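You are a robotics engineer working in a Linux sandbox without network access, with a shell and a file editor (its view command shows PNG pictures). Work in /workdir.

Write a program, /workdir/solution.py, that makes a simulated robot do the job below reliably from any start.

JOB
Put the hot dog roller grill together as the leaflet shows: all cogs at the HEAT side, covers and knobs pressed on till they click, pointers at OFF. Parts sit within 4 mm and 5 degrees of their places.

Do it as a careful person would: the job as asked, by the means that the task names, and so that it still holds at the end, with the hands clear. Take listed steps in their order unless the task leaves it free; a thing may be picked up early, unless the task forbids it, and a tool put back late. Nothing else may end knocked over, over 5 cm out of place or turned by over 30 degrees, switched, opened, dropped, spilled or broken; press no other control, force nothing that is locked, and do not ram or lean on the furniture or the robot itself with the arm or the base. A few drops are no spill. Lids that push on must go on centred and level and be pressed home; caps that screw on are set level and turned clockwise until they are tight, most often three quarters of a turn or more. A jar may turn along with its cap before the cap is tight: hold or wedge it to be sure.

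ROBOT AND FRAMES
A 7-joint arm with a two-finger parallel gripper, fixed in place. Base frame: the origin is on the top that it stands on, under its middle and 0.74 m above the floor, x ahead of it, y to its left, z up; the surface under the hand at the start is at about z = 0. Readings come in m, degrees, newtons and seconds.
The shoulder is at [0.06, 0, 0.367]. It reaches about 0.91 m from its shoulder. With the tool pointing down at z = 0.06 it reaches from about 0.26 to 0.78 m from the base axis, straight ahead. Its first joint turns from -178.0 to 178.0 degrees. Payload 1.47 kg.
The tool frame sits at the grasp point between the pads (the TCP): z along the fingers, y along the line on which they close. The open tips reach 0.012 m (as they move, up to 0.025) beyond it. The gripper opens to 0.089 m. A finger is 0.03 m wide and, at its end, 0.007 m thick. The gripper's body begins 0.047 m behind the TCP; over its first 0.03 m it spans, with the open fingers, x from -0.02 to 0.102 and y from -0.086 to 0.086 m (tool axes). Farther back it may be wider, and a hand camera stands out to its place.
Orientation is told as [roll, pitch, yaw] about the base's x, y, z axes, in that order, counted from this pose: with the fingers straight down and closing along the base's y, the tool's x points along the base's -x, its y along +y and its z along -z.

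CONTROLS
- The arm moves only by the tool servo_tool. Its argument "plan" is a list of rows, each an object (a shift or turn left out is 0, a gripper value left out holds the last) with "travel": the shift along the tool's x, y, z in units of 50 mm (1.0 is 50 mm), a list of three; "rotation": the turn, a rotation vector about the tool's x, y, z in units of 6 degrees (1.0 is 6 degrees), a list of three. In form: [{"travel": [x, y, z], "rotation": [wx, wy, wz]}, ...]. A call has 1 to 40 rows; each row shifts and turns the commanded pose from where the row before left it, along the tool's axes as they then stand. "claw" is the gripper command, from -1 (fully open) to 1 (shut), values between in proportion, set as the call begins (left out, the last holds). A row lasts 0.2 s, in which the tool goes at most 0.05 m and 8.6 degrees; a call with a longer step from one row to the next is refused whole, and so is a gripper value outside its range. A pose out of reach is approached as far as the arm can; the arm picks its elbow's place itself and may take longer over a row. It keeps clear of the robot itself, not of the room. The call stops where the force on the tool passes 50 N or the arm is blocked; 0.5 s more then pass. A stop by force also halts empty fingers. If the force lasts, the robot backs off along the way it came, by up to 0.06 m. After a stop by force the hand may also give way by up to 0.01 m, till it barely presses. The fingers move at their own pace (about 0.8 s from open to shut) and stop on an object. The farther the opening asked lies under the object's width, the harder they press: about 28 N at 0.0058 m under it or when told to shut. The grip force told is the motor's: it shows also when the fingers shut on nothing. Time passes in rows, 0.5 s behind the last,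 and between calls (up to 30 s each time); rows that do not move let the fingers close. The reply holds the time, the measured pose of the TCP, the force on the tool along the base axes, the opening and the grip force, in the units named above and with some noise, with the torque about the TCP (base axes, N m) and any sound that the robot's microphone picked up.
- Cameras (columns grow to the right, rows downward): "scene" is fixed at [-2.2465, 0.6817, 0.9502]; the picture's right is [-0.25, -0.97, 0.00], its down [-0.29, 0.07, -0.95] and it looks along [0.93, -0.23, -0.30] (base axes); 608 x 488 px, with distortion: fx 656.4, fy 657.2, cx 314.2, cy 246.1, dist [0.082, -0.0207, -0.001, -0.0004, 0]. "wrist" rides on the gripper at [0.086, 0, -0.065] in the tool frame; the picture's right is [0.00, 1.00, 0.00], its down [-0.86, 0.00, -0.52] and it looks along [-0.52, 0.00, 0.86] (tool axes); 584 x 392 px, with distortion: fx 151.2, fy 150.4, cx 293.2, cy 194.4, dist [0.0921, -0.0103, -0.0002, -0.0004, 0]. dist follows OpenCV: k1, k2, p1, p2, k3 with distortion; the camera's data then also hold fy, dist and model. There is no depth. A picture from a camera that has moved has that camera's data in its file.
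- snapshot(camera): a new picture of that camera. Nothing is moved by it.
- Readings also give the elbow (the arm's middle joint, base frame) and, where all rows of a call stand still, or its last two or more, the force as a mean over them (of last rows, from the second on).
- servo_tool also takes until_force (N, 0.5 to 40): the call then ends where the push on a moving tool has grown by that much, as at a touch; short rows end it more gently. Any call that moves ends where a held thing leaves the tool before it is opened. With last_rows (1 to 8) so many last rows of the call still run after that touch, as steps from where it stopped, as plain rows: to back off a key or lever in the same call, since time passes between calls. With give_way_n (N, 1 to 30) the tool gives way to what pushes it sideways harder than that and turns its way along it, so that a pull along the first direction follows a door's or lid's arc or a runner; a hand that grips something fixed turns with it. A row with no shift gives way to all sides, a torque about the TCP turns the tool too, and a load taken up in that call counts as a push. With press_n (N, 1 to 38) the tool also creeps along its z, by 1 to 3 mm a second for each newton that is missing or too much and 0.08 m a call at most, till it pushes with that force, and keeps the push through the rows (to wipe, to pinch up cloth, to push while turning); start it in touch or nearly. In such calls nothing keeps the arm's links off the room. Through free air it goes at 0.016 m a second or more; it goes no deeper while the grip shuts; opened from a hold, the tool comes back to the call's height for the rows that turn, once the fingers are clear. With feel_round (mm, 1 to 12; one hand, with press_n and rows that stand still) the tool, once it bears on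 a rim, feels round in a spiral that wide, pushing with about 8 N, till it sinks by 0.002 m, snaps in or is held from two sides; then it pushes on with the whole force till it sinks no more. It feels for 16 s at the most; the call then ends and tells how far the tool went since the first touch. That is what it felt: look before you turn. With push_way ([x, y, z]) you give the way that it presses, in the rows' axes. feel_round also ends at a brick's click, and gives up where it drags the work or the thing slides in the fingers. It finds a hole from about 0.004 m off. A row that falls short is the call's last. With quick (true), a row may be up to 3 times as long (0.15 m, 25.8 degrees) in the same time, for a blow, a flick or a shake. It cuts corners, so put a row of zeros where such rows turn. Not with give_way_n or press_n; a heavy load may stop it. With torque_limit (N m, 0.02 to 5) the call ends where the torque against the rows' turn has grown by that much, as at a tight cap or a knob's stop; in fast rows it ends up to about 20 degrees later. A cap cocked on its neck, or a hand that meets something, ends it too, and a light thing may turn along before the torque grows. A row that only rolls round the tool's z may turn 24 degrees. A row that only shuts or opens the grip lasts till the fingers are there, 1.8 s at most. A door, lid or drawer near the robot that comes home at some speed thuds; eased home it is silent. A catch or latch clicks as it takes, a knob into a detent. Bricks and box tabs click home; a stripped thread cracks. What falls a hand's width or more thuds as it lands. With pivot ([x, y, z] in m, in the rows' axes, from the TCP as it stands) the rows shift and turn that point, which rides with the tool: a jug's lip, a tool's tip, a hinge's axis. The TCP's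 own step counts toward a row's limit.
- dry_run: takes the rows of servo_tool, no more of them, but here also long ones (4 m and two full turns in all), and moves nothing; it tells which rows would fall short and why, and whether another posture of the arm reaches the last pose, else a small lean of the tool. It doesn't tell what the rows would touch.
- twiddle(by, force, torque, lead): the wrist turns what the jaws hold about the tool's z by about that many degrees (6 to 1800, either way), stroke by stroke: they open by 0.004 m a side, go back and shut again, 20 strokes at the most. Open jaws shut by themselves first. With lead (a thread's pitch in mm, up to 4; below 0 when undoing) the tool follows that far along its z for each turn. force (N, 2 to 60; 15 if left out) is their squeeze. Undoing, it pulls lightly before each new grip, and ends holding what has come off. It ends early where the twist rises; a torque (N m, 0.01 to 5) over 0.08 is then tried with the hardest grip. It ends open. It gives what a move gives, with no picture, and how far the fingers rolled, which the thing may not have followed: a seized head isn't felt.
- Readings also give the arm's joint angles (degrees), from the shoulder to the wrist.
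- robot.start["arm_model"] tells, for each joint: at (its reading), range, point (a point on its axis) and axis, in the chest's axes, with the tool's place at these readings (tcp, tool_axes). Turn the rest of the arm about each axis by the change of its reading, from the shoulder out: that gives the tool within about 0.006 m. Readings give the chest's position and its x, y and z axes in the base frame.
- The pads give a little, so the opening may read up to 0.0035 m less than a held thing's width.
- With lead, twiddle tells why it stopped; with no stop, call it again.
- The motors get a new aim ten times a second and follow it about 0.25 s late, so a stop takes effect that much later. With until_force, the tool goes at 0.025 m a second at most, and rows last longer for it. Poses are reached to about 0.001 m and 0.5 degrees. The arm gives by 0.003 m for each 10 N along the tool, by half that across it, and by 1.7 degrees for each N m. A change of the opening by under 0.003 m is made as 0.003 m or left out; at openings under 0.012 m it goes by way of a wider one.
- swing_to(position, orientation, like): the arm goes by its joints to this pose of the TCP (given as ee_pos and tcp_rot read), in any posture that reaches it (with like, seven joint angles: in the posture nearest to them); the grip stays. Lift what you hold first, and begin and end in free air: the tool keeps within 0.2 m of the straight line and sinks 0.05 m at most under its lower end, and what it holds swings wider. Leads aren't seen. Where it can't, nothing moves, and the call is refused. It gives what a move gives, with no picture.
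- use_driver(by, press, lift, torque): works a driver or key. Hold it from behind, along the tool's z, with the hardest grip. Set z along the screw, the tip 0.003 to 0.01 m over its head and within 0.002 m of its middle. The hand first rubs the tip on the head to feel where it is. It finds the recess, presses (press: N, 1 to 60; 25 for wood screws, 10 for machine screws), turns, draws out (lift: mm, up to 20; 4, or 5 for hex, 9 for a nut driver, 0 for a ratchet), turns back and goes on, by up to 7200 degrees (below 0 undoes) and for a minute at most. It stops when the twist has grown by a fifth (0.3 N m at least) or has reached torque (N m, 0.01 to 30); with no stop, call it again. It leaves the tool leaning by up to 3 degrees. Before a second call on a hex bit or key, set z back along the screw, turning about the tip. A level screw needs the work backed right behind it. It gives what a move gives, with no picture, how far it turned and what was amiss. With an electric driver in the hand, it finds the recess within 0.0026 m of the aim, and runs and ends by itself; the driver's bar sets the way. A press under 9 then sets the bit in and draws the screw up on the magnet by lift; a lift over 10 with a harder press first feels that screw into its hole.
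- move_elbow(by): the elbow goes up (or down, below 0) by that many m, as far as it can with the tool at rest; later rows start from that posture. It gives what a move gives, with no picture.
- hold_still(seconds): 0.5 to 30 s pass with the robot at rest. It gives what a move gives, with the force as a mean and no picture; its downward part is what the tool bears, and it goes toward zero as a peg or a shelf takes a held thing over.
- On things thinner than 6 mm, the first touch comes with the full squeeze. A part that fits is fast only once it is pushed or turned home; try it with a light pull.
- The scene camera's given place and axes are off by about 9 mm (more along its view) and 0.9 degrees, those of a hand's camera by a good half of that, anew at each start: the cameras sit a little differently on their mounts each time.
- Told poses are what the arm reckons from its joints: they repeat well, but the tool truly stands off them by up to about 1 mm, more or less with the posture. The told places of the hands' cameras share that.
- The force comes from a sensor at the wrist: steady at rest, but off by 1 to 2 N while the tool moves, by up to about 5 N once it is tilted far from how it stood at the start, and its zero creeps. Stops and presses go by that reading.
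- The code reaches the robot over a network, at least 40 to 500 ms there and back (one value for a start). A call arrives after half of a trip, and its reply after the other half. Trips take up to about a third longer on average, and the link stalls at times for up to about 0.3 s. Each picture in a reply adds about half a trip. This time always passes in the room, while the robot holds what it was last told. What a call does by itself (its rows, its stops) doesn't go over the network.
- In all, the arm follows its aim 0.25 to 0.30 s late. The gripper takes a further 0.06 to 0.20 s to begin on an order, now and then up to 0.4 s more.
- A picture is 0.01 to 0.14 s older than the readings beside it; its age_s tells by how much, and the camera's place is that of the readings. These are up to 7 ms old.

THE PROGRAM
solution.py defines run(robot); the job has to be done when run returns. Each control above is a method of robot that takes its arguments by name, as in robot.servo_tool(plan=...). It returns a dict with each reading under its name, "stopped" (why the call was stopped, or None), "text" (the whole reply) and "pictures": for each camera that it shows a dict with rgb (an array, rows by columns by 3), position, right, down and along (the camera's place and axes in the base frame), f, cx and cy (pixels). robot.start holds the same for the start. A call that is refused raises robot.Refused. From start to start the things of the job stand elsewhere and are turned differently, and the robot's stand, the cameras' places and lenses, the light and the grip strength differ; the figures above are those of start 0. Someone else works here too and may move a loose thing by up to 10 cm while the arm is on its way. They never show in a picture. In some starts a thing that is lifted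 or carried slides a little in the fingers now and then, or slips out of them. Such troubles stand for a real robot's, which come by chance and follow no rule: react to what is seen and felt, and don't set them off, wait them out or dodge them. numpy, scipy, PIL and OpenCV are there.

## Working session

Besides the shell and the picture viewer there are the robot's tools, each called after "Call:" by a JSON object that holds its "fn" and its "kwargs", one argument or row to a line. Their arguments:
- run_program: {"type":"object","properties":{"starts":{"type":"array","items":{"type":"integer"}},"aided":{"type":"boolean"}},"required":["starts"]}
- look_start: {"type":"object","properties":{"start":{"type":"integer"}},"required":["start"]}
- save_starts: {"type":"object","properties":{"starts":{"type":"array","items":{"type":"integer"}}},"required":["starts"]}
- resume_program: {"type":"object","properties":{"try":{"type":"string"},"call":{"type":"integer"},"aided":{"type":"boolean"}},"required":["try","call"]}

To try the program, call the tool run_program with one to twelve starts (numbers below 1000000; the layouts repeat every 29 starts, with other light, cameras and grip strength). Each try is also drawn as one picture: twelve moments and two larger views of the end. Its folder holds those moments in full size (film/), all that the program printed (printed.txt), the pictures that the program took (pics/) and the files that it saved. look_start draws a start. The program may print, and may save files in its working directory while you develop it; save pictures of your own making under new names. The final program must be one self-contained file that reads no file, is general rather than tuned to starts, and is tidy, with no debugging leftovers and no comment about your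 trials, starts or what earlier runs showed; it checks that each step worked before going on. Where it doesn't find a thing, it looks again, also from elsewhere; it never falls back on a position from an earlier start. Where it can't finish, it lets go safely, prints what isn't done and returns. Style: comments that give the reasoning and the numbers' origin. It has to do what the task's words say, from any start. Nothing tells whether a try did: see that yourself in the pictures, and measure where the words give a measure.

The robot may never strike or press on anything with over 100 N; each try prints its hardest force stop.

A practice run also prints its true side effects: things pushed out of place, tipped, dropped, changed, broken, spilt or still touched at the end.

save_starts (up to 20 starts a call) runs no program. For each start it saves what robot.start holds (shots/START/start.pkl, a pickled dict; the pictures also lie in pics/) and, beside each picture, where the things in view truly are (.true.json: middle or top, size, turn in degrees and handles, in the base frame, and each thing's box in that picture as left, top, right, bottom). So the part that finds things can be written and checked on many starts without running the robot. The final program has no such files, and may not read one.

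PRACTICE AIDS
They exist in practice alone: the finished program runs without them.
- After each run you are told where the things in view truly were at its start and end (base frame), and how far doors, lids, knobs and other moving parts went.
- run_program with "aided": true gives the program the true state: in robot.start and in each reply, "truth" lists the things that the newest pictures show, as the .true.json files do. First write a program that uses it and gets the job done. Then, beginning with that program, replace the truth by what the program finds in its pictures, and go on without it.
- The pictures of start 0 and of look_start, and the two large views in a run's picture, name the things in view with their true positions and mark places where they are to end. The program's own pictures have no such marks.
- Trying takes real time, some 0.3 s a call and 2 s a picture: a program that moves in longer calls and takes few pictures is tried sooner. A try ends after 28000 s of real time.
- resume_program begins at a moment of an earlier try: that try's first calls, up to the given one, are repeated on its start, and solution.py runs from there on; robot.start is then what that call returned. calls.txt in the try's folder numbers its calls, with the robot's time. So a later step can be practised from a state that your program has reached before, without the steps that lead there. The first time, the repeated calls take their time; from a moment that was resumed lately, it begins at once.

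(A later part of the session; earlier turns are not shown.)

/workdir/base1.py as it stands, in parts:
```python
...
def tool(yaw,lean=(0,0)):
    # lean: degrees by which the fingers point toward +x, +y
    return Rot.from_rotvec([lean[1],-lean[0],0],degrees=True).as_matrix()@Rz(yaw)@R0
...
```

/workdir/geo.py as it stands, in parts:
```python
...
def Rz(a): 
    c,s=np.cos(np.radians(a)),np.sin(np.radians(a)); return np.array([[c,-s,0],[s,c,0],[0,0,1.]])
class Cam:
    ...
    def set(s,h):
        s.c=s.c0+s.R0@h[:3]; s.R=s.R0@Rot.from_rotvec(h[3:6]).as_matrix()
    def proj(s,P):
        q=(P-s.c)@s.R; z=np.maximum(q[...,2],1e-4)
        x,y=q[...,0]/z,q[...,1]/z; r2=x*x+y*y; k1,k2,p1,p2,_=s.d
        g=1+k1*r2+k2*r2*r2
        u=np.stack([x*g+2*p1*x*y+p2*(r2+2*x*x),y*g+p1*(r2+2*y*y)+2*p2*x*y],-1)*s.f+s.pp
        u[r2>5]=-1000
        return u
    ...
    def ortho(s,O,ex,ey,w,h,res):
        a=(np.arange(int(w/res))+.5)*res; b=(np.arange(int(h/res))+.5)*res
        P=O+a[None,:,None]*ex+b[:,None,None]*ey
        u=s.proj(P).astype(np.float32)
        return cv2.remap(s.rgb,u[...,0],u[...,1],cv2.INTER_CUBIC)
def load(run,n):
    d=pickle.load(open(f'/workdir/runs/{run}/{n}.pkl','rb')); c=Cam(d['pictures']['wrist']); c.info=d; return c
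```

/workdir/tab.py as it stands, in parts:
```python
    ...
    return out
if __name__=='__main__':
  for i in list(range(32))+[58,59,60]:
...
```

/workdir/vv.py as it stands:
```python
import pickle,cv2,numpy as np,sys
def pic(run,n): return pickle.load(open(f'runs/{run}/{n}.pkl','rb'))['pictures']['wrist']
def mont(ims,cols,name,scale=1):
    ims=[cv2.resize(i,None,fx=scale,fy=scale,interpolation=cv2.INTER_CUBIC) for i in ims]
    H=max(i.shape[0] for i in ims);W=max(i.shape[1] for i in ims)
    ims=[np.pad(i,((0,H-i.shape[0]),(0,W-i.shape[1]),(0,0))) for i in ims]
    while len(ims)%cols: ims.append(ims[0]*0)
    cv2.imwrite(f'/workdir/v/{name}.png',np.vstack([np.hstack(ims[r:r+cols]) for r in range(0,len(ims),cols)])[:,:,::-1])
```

View /workdir/v/a.png

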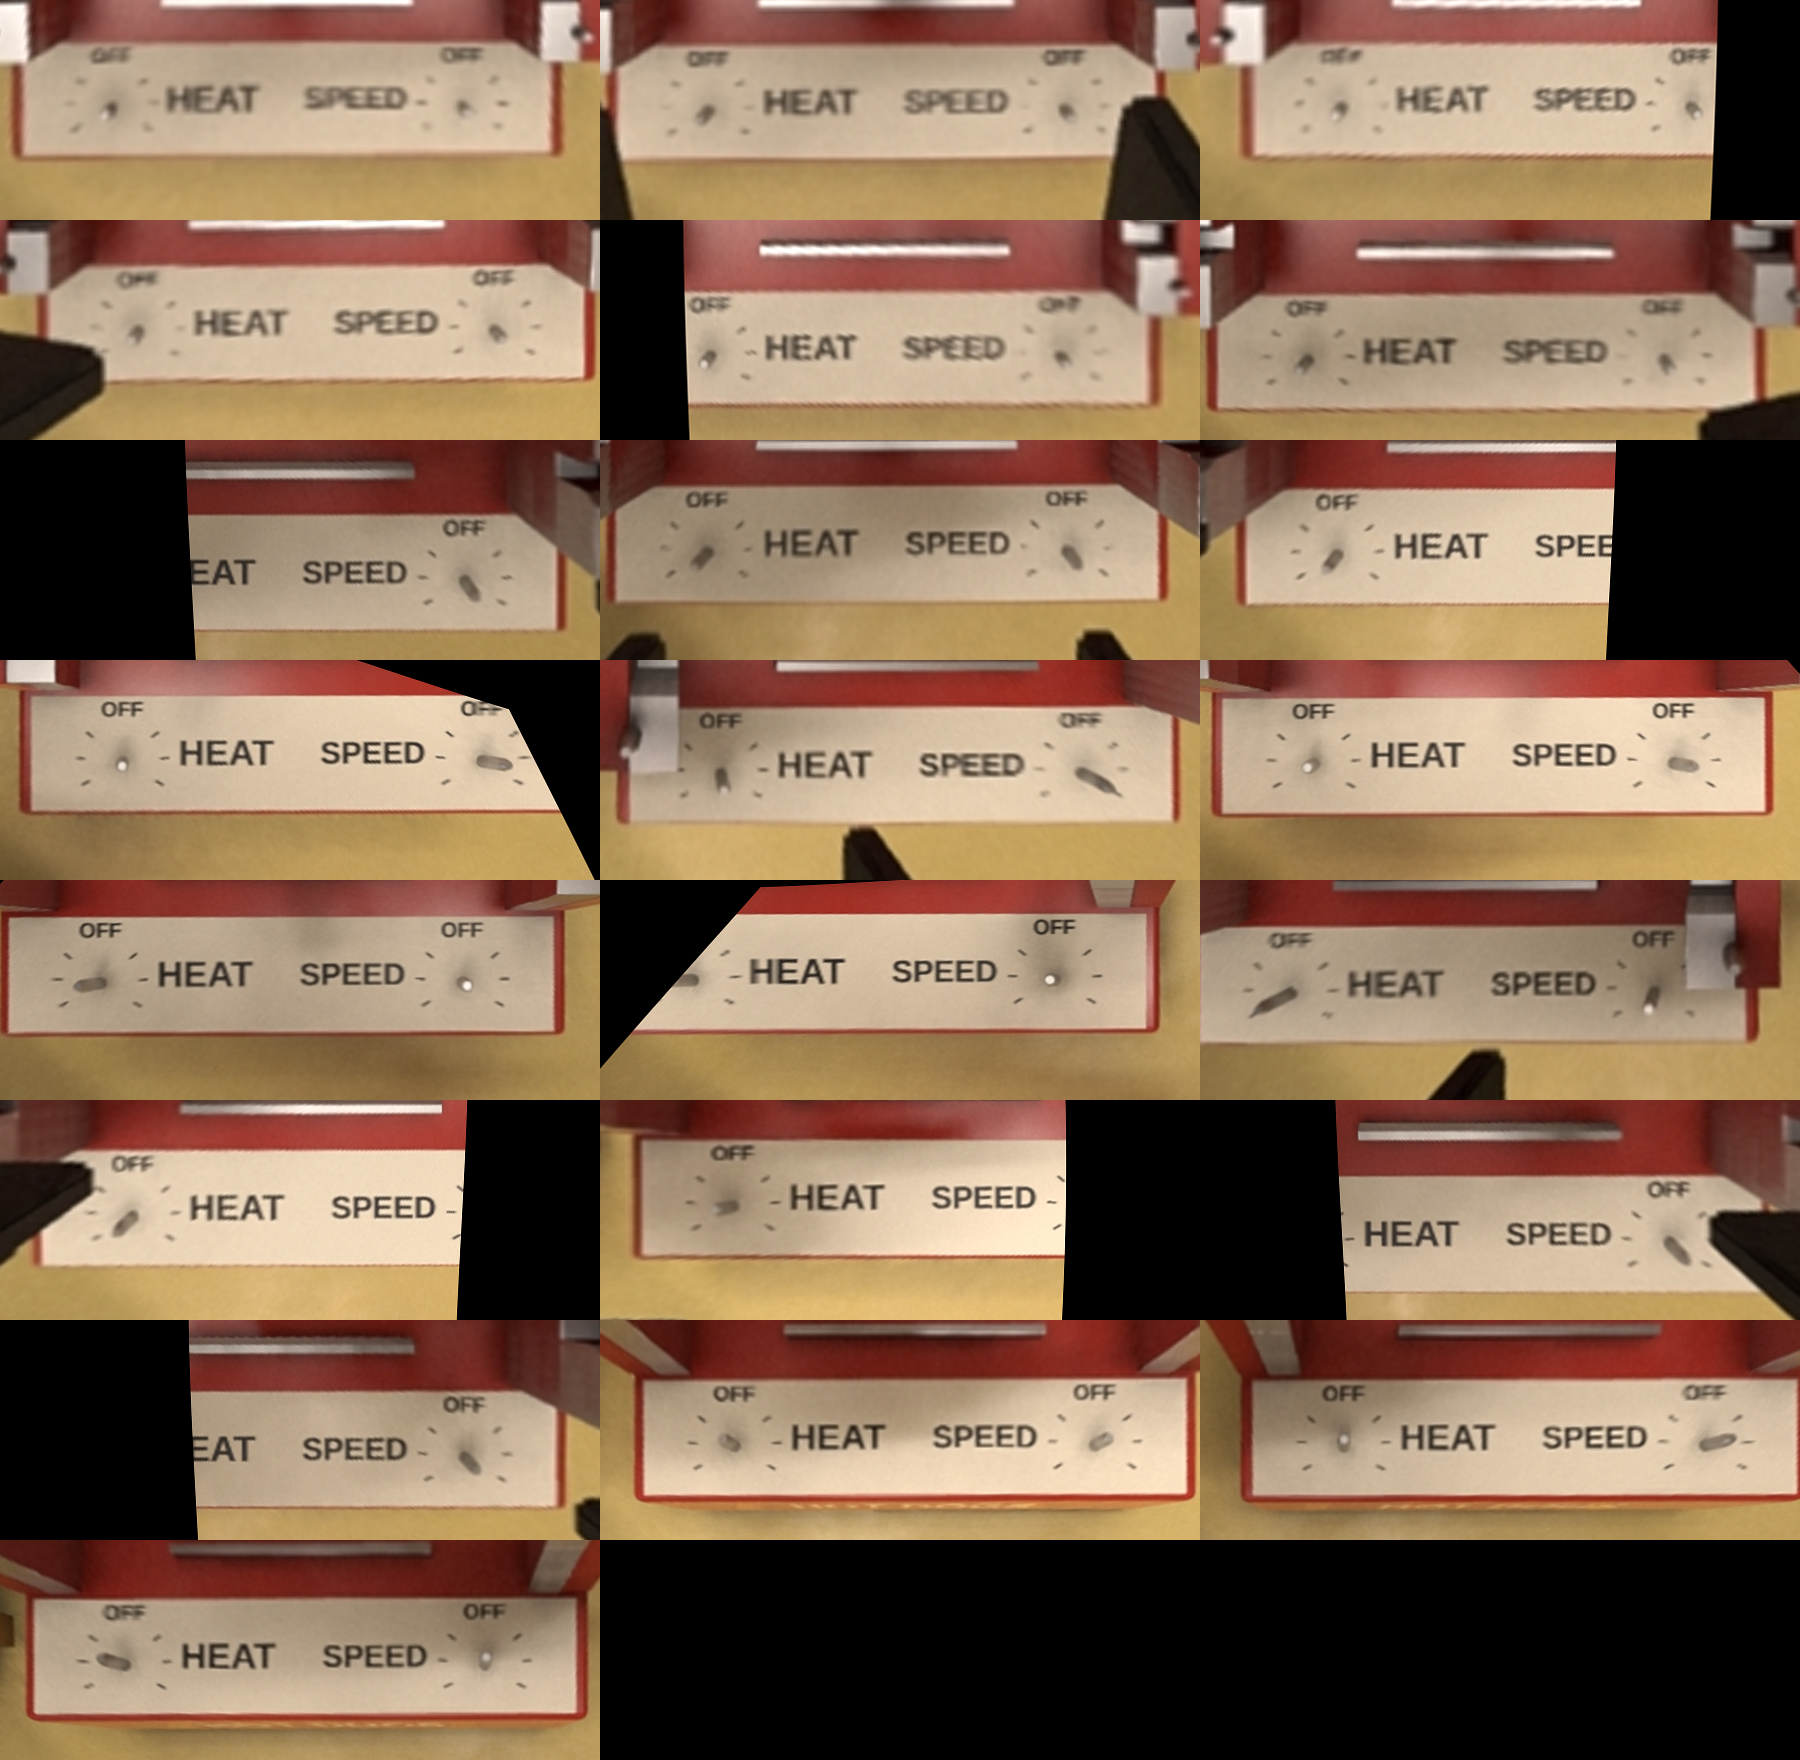

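```bash
cd /workdir; cat > ba0.py <<'E'
from geo import *
from vv import mont
from scipy.optimize import least_squares
cams=[load('006_start2',f'g{n:02d}') for n in range(30)]
G=np.array([0.45,-0.018,0]); RG=Rz(-50)
res=0.0005
def orth(c,z): return c.ortho(G+RG@[-0.15,-0.05,z],RG[:,0],-RG[:,1],0.3,0.11,res)
def P(uv,z): return G+RG@[-0.15+(uv[0]+.5)*res,-0.05-(uv[1]+.5)*res,z]
h=np.zeros(6); z=0.04
cen=np.array([[113,51],[217,96],[364,96],[473,51]],float); half=[(26,12),(50,18),(56,18),(26,12)]
for it in range(5):
    for c in cams: c.set(h)
    O=[cv2.cvtColor(orth(c,z),cv2.COLOR_RGB2GRAY).astype(np.float32) for c in cams]
    if it: cen=np.array([[((X[k]-G)@RG)[0]+0.15,-0.05-((X[k]-G)@RG)[1]] for k in range(4)])/res-.5
    obs=[]
    for k in range(4):
        T=cv2.getRectSubPix(O[13],(2*half[k][0]+1,2*half[k][1]+1),tuple(cen[k]))
        for i,o in enumerate(O):
            S=45 if it==0 else 8
            W=cv2.getRectSubPix(o,(2*half[k][0]+1+2*S,2*half[k][1]+1+2*S),tuple(cen[k]))
            m=cv2.matchTemplate(W,T,cv2.TM_CCOEFF_NORMED); _,v,_,(x,y)=cv2.minMaxLoc(m)
            if v<0.8 or x in (0,2*S) or y in (0,2*S): continue
            dx=(m[y,x-1]-m[y,x+1])/2/(m[y,x-1]+m[y,x+1]-2*v); dy=(m[y-1,x]-m[y+1,x])/2/(m[y-1,x]+m[y+1,x]-2*v)
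            obs.append((i,k,cams[i].proj(P(cen[k]+[x-S+dx,y-S+dy],z)[None])[0]))
    X=np.array([P(c,z) for c in cen])
    def f(v):
        for c in cams: c.set(v[:6])
        Q=np.c_[v[7:].reshape(4,2),np.full(4,v[6])]
        return np.concatenate([cams[i].proj(Q[k][None])[0]-u for i,k,u in obs])
    r=least_squares(f,np.r_[h,z,X[:,:2].ravel()],loss='soft_l1',f_scale=0.5,x_scale=0.001)
    h=r.x[:6]; z=r.x[6]; X=np.c_[r.x[7:].reshape(4,2),np.full(4,z)]
    print(len(obs),(h[:3]*1000).round(2),np.degrees(h[3:]).round(2),z,np.sqrt(np.mean(r.fun**2)),((X-G)@RG*1000).round(1).tolist())
e=r.fun.reshape(-1,2)
for i in range(30):
    m=[j for j,o in enumerate(obs) if o[0]==i]
    if m: print(i,len(m),e[m].mean(0).round(2), cams[i].info['last']['joint angles'])
np.save('h2.npy',h)
E
python3 ba0.py
```

```text
78 [5.65 7.77 2.71] [ 0.15  0.22 -0.05] 0.050998742374793855 0.1679016610839278 [[-84.5, -83.5, 51.0], [-35.5, -104.6, 51.0], [33.8, -104.4, 51.0], [85.2, -83.0, 51.0]]
86 [5.66 7.67 2.75] [ 0.13  0.21 -0.04] 0.050902589820431006 0.16983700765528872 [[-84.3, -83.3, 50.9], [-35.5, -104.4, 50.9], [33.9, -104.2, 50.9], [85.3, -82.8, 50.9]]
80 [5.67 7.62 2.77] [ 0.12  0.21 -0.04] 0.05087211808535724 0.16833790369220528 [[-84.2, -83.2, 50.9], [-35.4, -104.3, 50.9], [34.0, -104.1, 50.9], [85.4, -82.5, 50.9]]
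84 [5.68 7.62 2.81] [ 0.12  0.21 -0.04] 0.050832512734494316 0.16776449005736888 [[-84.0, -83.1, 50.8], [-35.3, -104.1, 50.8], [34.2, -103.9, 50.8], [85.5, -82.3, 50.8]]
86 [5.66 7.66 2.75] [ 0.12  0.21 -0.04] 0.05089674154283099 0.16625978620241372 [[-83.9, -82.9, 50.9], [-35.2, -104.0, 50.9], [34.3, -103.8, 50.9], [85.6, -82.1, 50.9]]
0 3 [-0.01  0.06] [33.2, -33.9, -41.5, 144.7, -24.0, 64.4, -31.8]
1 4 [0.09 0.01] [37.7, -34.5, -60.9, 159.8, -24.5, 30.6, -40.8]
2 2 [0.13 0.29] [23.5, -25.0, -14.3, 145.1, -7.0, 59.1, 64.2]
3 4 [0.17 0.11] [13.8, -17.6, -2.8, 157.3, -33.4, 35.2, 87.7]
4 3 [ 0.15 -0.09] [36.2, -2.3, -46.6, 123.3, -1.8, 58.2, -139.0]
5 3 [ 0.03 -0.13] [29.6, 18.4, -46.8, 117.3, 25.4, 69.7, -160.8]
6 2 [-0.12 -0.02] [35.1, 20.4, -45.3, 131.0, 24.3, 36.9, -158.3]
7 4 [0.07 0.1 ] [96.0, 15.5, -104.0, 155.4, 29.9, 32.0, -74.5]
8 2 [0.04 0.05] [105.9, 40.2, -91.7, 151.1, 58.9, 48.6, 16.0]
9 3 [ 0.06 -0.04] [114.0, 87.4, -96.8, 174.2, 82.9, 88.3, -85.1]
10 4 [-0.06 -0.07] [113.8, 86.3, -94.4, 164.8, 85.0, 87.5, -91.1]
11 1 [-0.17  0.08] [106.3, 85.8, -92.0, 146.8, 86.1, 87.5, -80.5]
12 2 [-0.21 -0.03] [94.0, 85.1, -91.8, 145.4, 85.9, 87.0, -91.4]
13 4 [ 0.2  -0.26] [92.6, 85.0, -94.7, 166.0, 83.9, 86.3, -113.4]
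14 4 [-0.07 -0.19] [65.2, 82.8, -92.0, 148.7, 84.6, 85.1, -123.4]
15 3 [ 0.13 -0.07] [51.2, 82.6, -90.6, 139.0, 84.9, 84.6, -127.7]
16 4 [0.27 0.21] [58.1, 83.1, -90.0, 131.0, 84.5, 85.6, -112.9]
17 1 [0.35 0.09] [59.9, 83.6, -89.0, 118.2, 85.1, 86.1, -97.9]
18 1 [0.02 0.12] [72.2, 83.5, -90.2, 131.9, 85.0, 85.8, -99.4]
19 2 [-0.33  0.11] [90.5, 86.4, -91.1, 131.6, 86.5, 88.5, 9.0]
20 3 [-0.27  0.14] [95.0, 86.2, -92.1, 145.1, 86.2, 88.1, -0.1]
21 3 [0.05 0.09] [97.2, 86.4, -93.0, 157.0, 85.9, 87.9, -9.8]
22 3 [-0.27  0.19] [57.9, 21.5, -70.9, 145.1, 38.6, 33.8, -175.4]
23 3 [-0.08  0.1 ] [47.8, 23.5, -54.2, 135.2, 34.0, 35.5, -162.8]
24 2 [-0.22 -0.31] [46.9, 31.7, -48.8, 122.8, 36.4, 41.0, -156.4]
25 2 [-0.11  0.23] [40.4, 21.5, -52.6, 135.2, 30.9, 35.0, -166.1]
26 2 [-0.13 -0.11] [81.1, 59.4, -83.6, 135.0, 71.0, 64.8, 92.3]
27 4 [0.06 0.1 ] [83.6, 57.2, -89.7, 149.3, 72.0, 62.2, 79.0]
28 4 [0.05 0.08] [106.6, 59.3, -95.8, 160.1, 73.3, 63.4, 88.9]
29 4 [-0.01 -0.23] [63.7, 57.2, -83.5, 136.2, 69.9, 63.0, 74.4]
```

```bash
cd /workdir; cat > meas.py <<'E'
from geo import *
from vv import mont
cams=[load('006_start2',f'g{n:02d}') for n in range(30)]
h=np.load('h2.npy')
for c in cams: c.set(h)
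G=np.array([0.45,-0.018,0]); RG=Rz(-50+0.25); G=G+RG@[0.0005,0,0]
def grid(c,O,ex,ey,w,hh,res,lab,step=10,G=G,RG=RG):
    O=np.array(O,float)/1000; ex=np.array(ex,float); ey=np.array(ey,float)
    im=c.ortho(G+RG@O,RG@ex,RG@ey,w/1000,hh/1000,res/1000).copy(); ov=im.copy()
    a0=O@np.abs(ex)*1000; b0=O@np.abs(ey)*1000; sa=ex.sum(); sb=ey.sum()
    for v in range(-300,300,step):
        x=int((v-a0)*sa/res); y=int((v-b0)*sb/res)
        if 0<=x<im.shape[1]: cv2.line(ov,(x,0),(x,9999),(0,255,255),1); cv2.putText(im,str(v),(x+1,10),0,0.33,(0,255,255));cv2.putText(ov,str(v),(x+1,10),0,0.33,(0,255,255))
        if 0<=y<im.shape[0]: cv2.line(ov,(0,y),(9999,y),(0,255,255),1); cv2.putText(im,str(v),(0,y-1),0,0.33,(0,255,255));cv2.putText(ov,str(v),(0,y-1),0,0.33,(0,255,255))
    im=cv2.addWeighted(im,0.72,ov,0.28,0); cv2.putText(im,lab,(30,28),0,0.5,(255,255,0))
    return im
if __name__=='__main__':
    mont([grid(cams[i],[x,145,z],[1,0,0],[0,-1,0],60,230,0.2,f'{i} z{z}') for i,x,z in [(11,-150,97),(10,-150,97),(0,-150,97),(17,90,97),(16,90,97),(18,90,97)]],6,'a')
    mont([grid(cams[i],[x,-80,115],[0,1,0],[0,0,-1],230,75,0.15,f'{i} x{x}') for i,x in [(20,-107),(12,107),(23,107),(13,-107)]],1,'b')
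E
python3 meas.py
```

```text
(no output)
```

View /workdir/v/a.png

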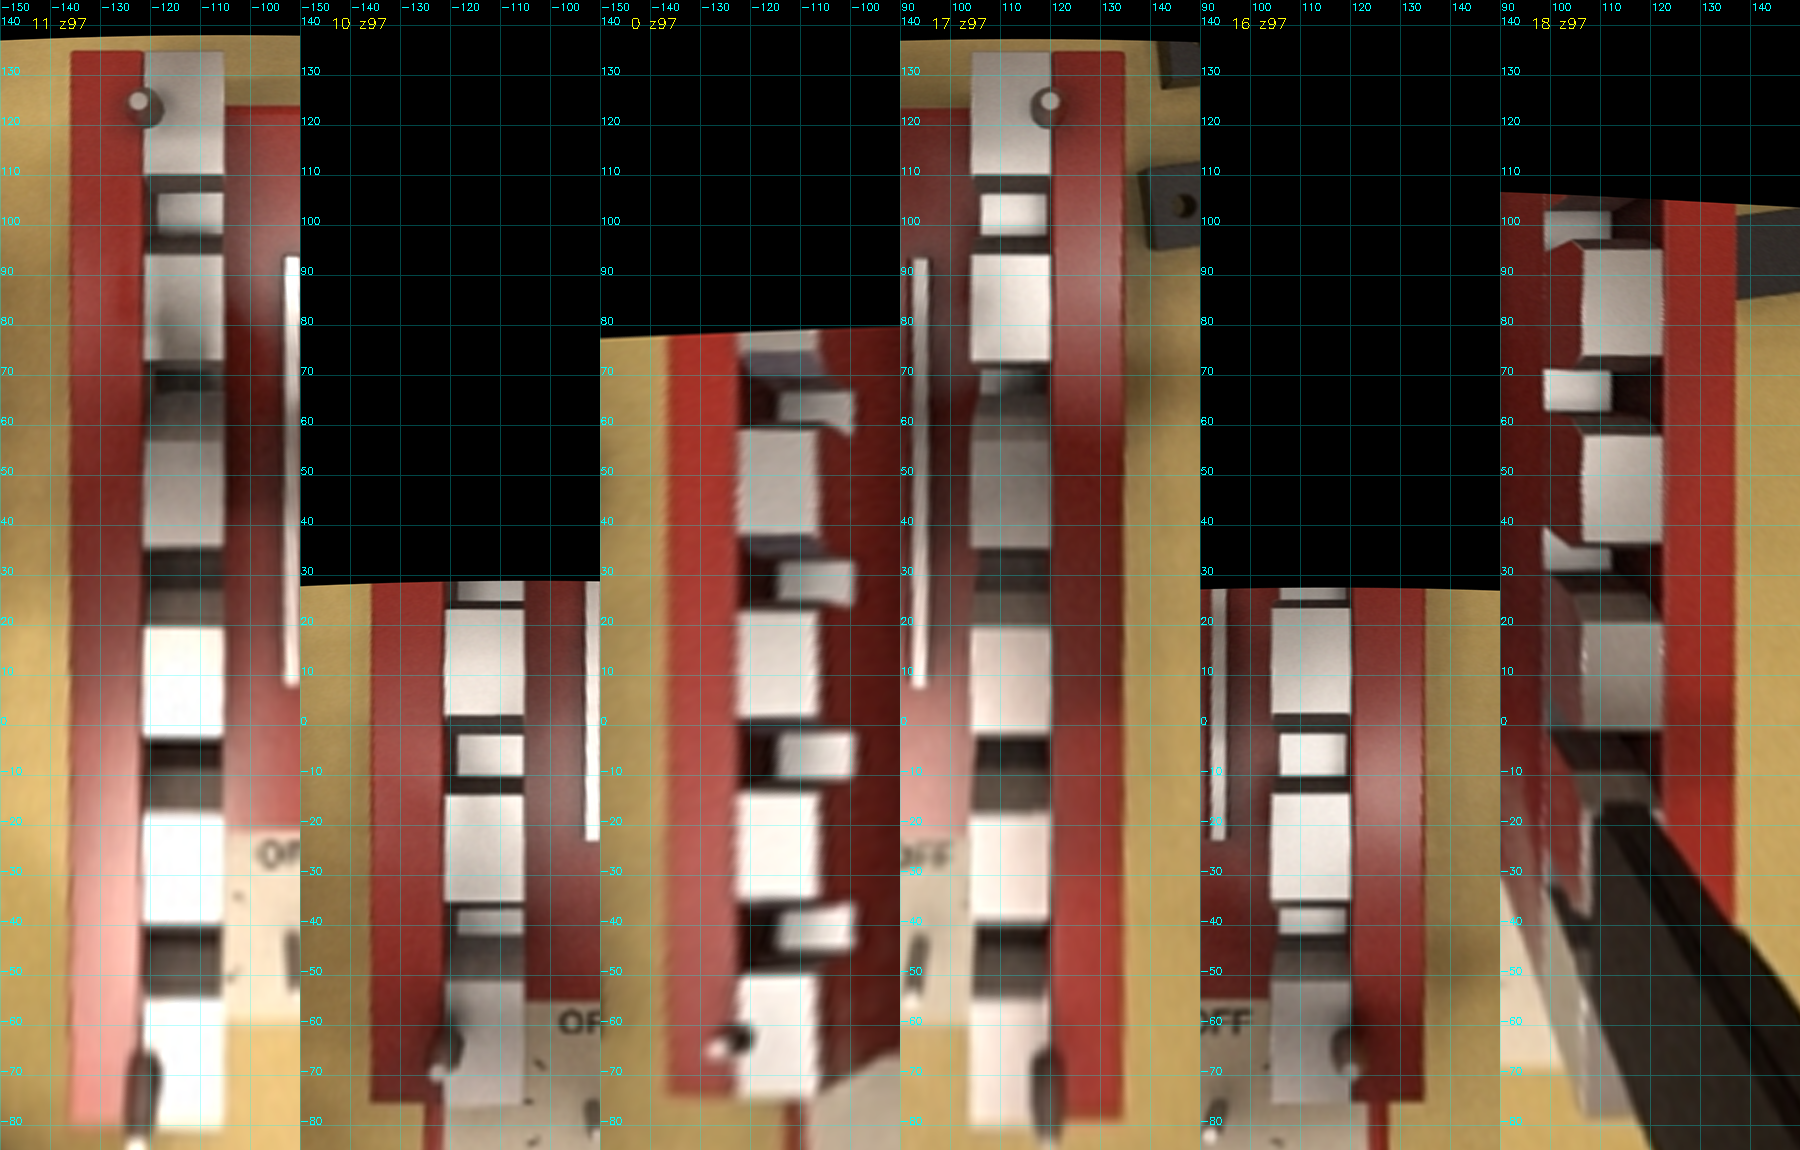

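View /workdir/v/b.png

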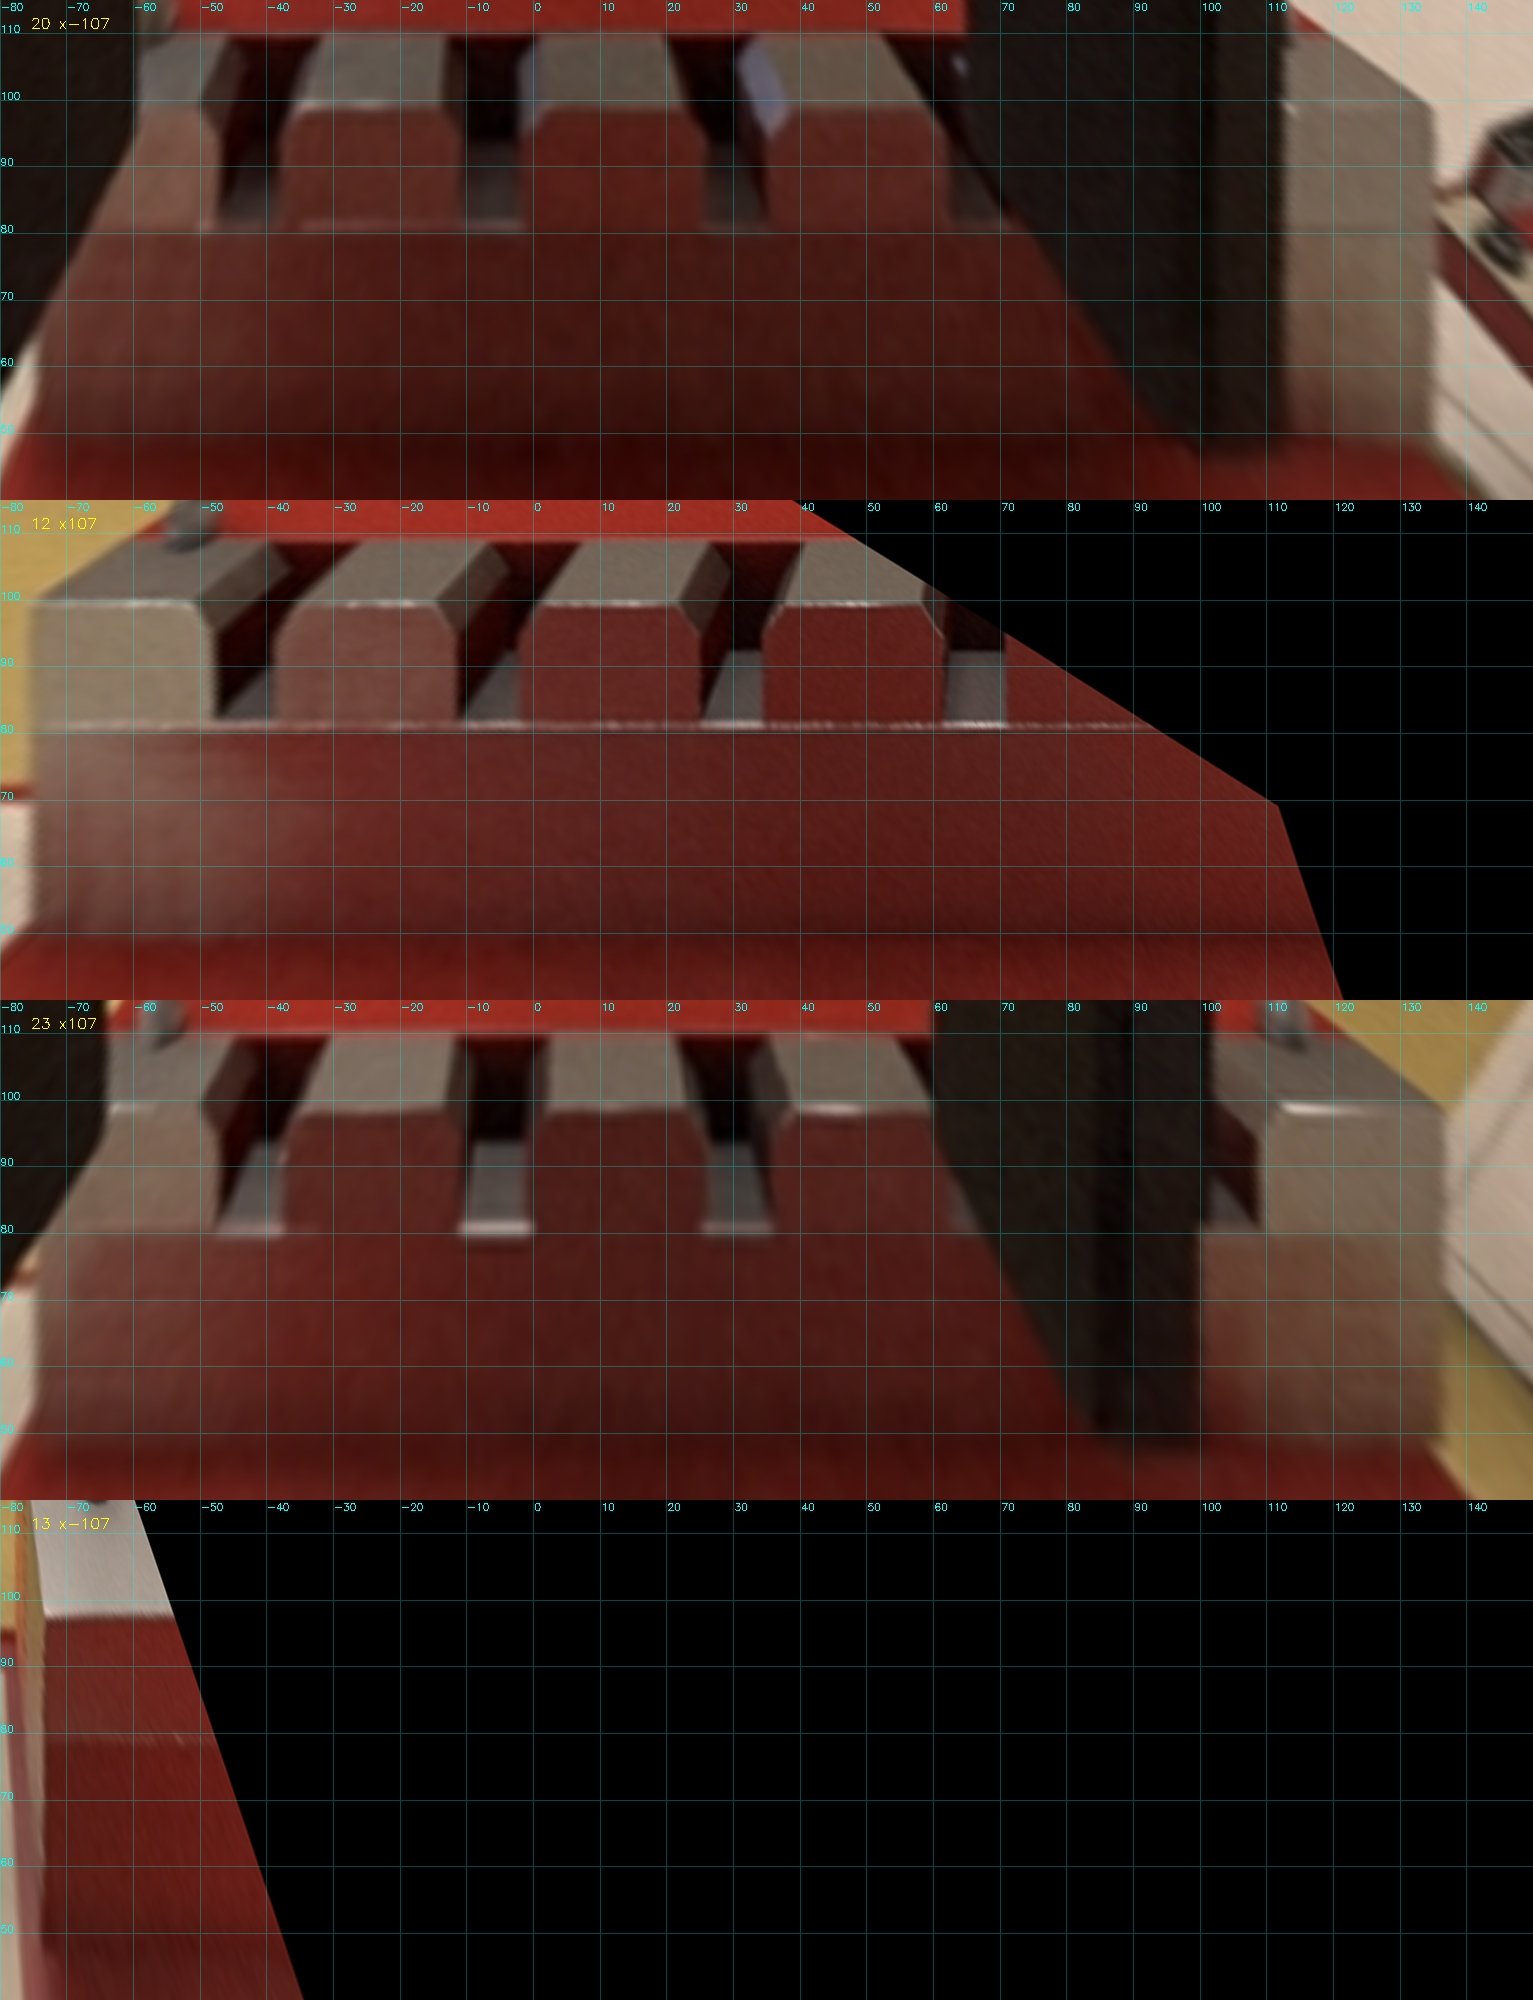

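```bash
cd /workdir; cat > kin0.py <<'E'
class Kin:
    def __init__(s,start):
        m=start['arm_model']
        C=np.array(start['chest axes']).T; c=np.array(start['chest position'])
        s.at=np.array(m['at']); s.lim=np.array(m['range'])
        s.pt=np.array(m['point'])@C.T+c; s.ax=np.array(m['axis'])@C.T; s.ax/=np.linalg.norm(s.ax,axis=1)[:,None]
        s.tcp=C@m['tcp']+c; s.Rt=C@np.array(m['tool_axes']).T
        s.K=np.array([np.cross(np.eye(3),a) for a in s.ax]); s.K2=s.K@s.K
    def fk(s,q):
        d=np.radians(np.asarray(q)-s.at); R=np.eye(3); t=np.zeros(3); P=np.zeros((7,3)); Ax=np.zeros((7,3))
        Rs=np.eye(3)+np.sin(d)[:,None,None]*s.K+(1-np.cos(d))[:,None,None]*s.K2
        for i in range(7):
            P[i]=R@s.pt[i]+t; Ax[i]=R@s.ax[i]
            R=R@Rs[i]; t=P[i]-R@s.pt[i]
        return R@s.tcp+t,R@s.Rt,P,Ax
    def ik(s,p,R,seed,pull=0.3,n=60):
        q=np.array(seed,float)
        for i in range(n):
            a,B,P,Ax=s.fk(q)
            e=np.r_[p-a,0.3*Rot.from_matrix(R@B.T).as_rotvec()]
            J=np.vstack([np.cross(Ax,a-P).T,0.3*Ax.T])
            Ji=J.T@np.linalg.inv(J@J.T+1e-5*np.eye(6))
            dq=np.degrees(Ji@e)
            if i<n-10: dq+=pull*(np.eye(7)-Ji@J)@(seed-q)
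            q=np.clip(q+dq*min(1,15/np.abs(dq).max()),s.lim[:,0]+2,s.lim[:,1]-2)
        return q,np.linalg.norm(e)
E
cat base1.py kin0.py > k0.py; python3 - <<'E'
from k0 import *
np.set_printoptions(precision=4,suppress=True,linewidth=150)
for i in [1,2,9]:
    st=pickle.load(open(f'shots/{i}/start.pkl','rb')); k=Kin(st)
    a,B,P,Ax=k.fk(np.zeros(7)); print(a,B.round(3).tolist());print(np.c_[P,Ax])
for n in ['g00','g09','g22','r2']:
    l=pickle.load(open(f'runs/006_start2/{n}.pkl','rb'))['last']
    st=pickle.load(open(f'shots/2/start.pkl','rb')); k=Kin(st)
    print(k.fk(l['joint angles'])[0]-l['ee_pos'])
for r in [0.1,0.13,0.16,0.19,0.22,0.25,0.3]:
  for q5 in [0,90,150]:
    p=np.array([0.06+r,0,0.085]); seed=np.array([0,0,0,165,q5,10 if q5<100 else -10,-q5 if True else 0.])
    q,e=k.ik(p,tool(180),seed); print(r,q5,q.round(0),round(e,4))
E
```

```text
[-0.0407  0.      1.2494] [[-1.0, -0.0, -0.0], [0.0, -1.0, 0.0], [-0.0, 0.0, 1.0]]
[[ 0.0601  0.      0.3671  0.      0.      1.    ]
 [ 0.0601  0.      0.3671  0.      1.      0.    ]
 [ 0.0602  0.      0.6601 -0.     -0.      1.    ]
 [ 0.1127  0.      0.6601 -0.      1.     -0.    ]
 [ 0.0352 -0.      1.0026 -0.      0.0001  1.    ]
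 [ 0.0352 -0.      1.0026  0.0001  1.     -0.0001]
 [-0.0408 -0.      1.0996 -0.      0.0001  1.    ]]
[-0.041   0.0002  1.2492] [[-1.0, -0.0, -0.0], [0.0, -1.0, 0.0], [-0.0, 0.0, 1.0]]
[[ 0.06   -0.      0.367   0.      0.      1.    ]
 [ 0.06   -0.      0.367   0.0001  1.      0.    ]
 [ 0.06    0.      0.66   -0.0001  0.0001  1.    ]
 [ 0.1126 -0.      0.66    0.0002  1.     -0.0001]
 [ 0.035   0.      1.0025 -0.0001  0.0002  1.    ]
 [ 0.035   0.      1.0025  0.0003  1.     -0.0002]
 [-0.041   0.0001  1.0994 -0.0001  0.0003  1.    ]]
[-0.0408  0.      1.2493] [[-1.0, -0.0, -0.0], [0.0, -1.0, -0.0], [-0.0, -0.0, 1.0]]
[[ 0.0602  0.      0.367   0.      0.      1.    ]
 [ 0.0602  0.      0.367   0.0001  1.      0.    ]
 [ 0.0602 -0.      0.6601  0.0001 -0.      1.    ]
 [ 0.1127  0.      0.6601  0.0001  1.      0.0001]
 [ 0.0352 -0.      1.0025 -0.0001 -0.0001  1.    ]
 [ 0.0352 -0.      1.0025  0.0002  1.      0.0001]
 [-0.0408  0.      1.0995 -0.     -0.      1.    ]]
[ 0.     -0.0006  0.0002]
[0.0002 0.0003 0.0001]
[ 0.0004 -0.0001  0.0004]
[ 0.0002  0.0006 -0.0001]
0.1 0 [  -0. -114.   -0.  179.   -0.  118.   -0.] 0.183
0.1 90 [  96. -114.  -29.  179.  -44.  153.   81.] 0.2928
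0.1 150 [   3.   -0.   -3.  172.  173.   -8. -173.] 0.0142
0.13 0 [  -0. -114.   -0.  179.   -0.  107.   -0.] 0.1996
0.13 90 [ 173. -114.   46.  179.   41.  176.  166.] 0.395
0.13 150 [ -13.    4.   16.  167.  173.  -10. -171.] 0.0049
0.16 0 [  0. -36.  -0. 179.  -0.  22.   0.] 0.1722
0.16 90 [-15. -21.  45. 179.  61.  16. -32.] 0.0919
0.16 150 [ -12.    7.   17.  161.  170.  -12. -166.] 0.0
0.19 0 [  0. -11.  -0. 179.  -0.   7.   0.] 0.0623
0.19 90 [-23. -10.  41. 179.  47.   9. -28.] 0.027
0.19 150 [ -12.   11.   17.  155.  167.  -14. -163.] 0.0
0.22 0 [  0.  -5.  -0. 178.   0.   6.  -0.] 0.0
0.22 90 [-31.  -5.  41. 177.  27.   7. -17.] 0.0
0.22 150 [ -12.   15.   17.  150.  165.  -17. -162.] 0.0
0.25 0 [  0.  -0.   0. 173.   0.   8.  -0.] 0.0
0.25 90 [ -4.  -0.   4. 173.   0.   8.  -0.] 0.0
0.25 150 [ -12.   18.   17.  144.  164.  -20. -161.] 0.0
0.3 0 [  0.   6.   0. 163.   0.  11.  -0.] 0.0
0.3 90 [ 53.  10. -45. 162.  31.  13. -22.] 0.0
0.3 150 [ -12.   24.   17.  133.  163.  -24. -162.] 0.0
```

```bash
cd /workdir; cat > m2.py <<'E'
from meas import *
ims=[]
for i in [5,9,13,17,1,12]:
    c=Cam(pickle.load(open(f'shots/{i}/start.pkl','rb'))['pictures']['scene'])
    ims.append(grid(c,[-300,250,100],[1,0,0],[0,-1,0],600,500,1,f's{i}',50,np.zeros(3),np.eye(3)))
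for n in ['g09','g13','r1']:
    c=load('006_start2',n); c.set(h)
    ims.append(grid(c,[-300,250,100],[1,0,0],[0,-1,0],600,500,1,n,50,np.zeros(3),np.eye(3)))
mont(ims,3,'a')
ims=[]
for n in ['r0','r1','r2','r3','r4']:
    c=load('006_start2',n); c.set(h)
    ims.append(grid(c,[-140,140,24],[1,0,0],[0,-1,0],280,280,0.4,n,20,np.array([0.234,0.227,0]),Rz(43)))
ims.append(c.rgb)
mont(ims,3,'b')
E
python3 m2.py
```

```text
(no output)
```

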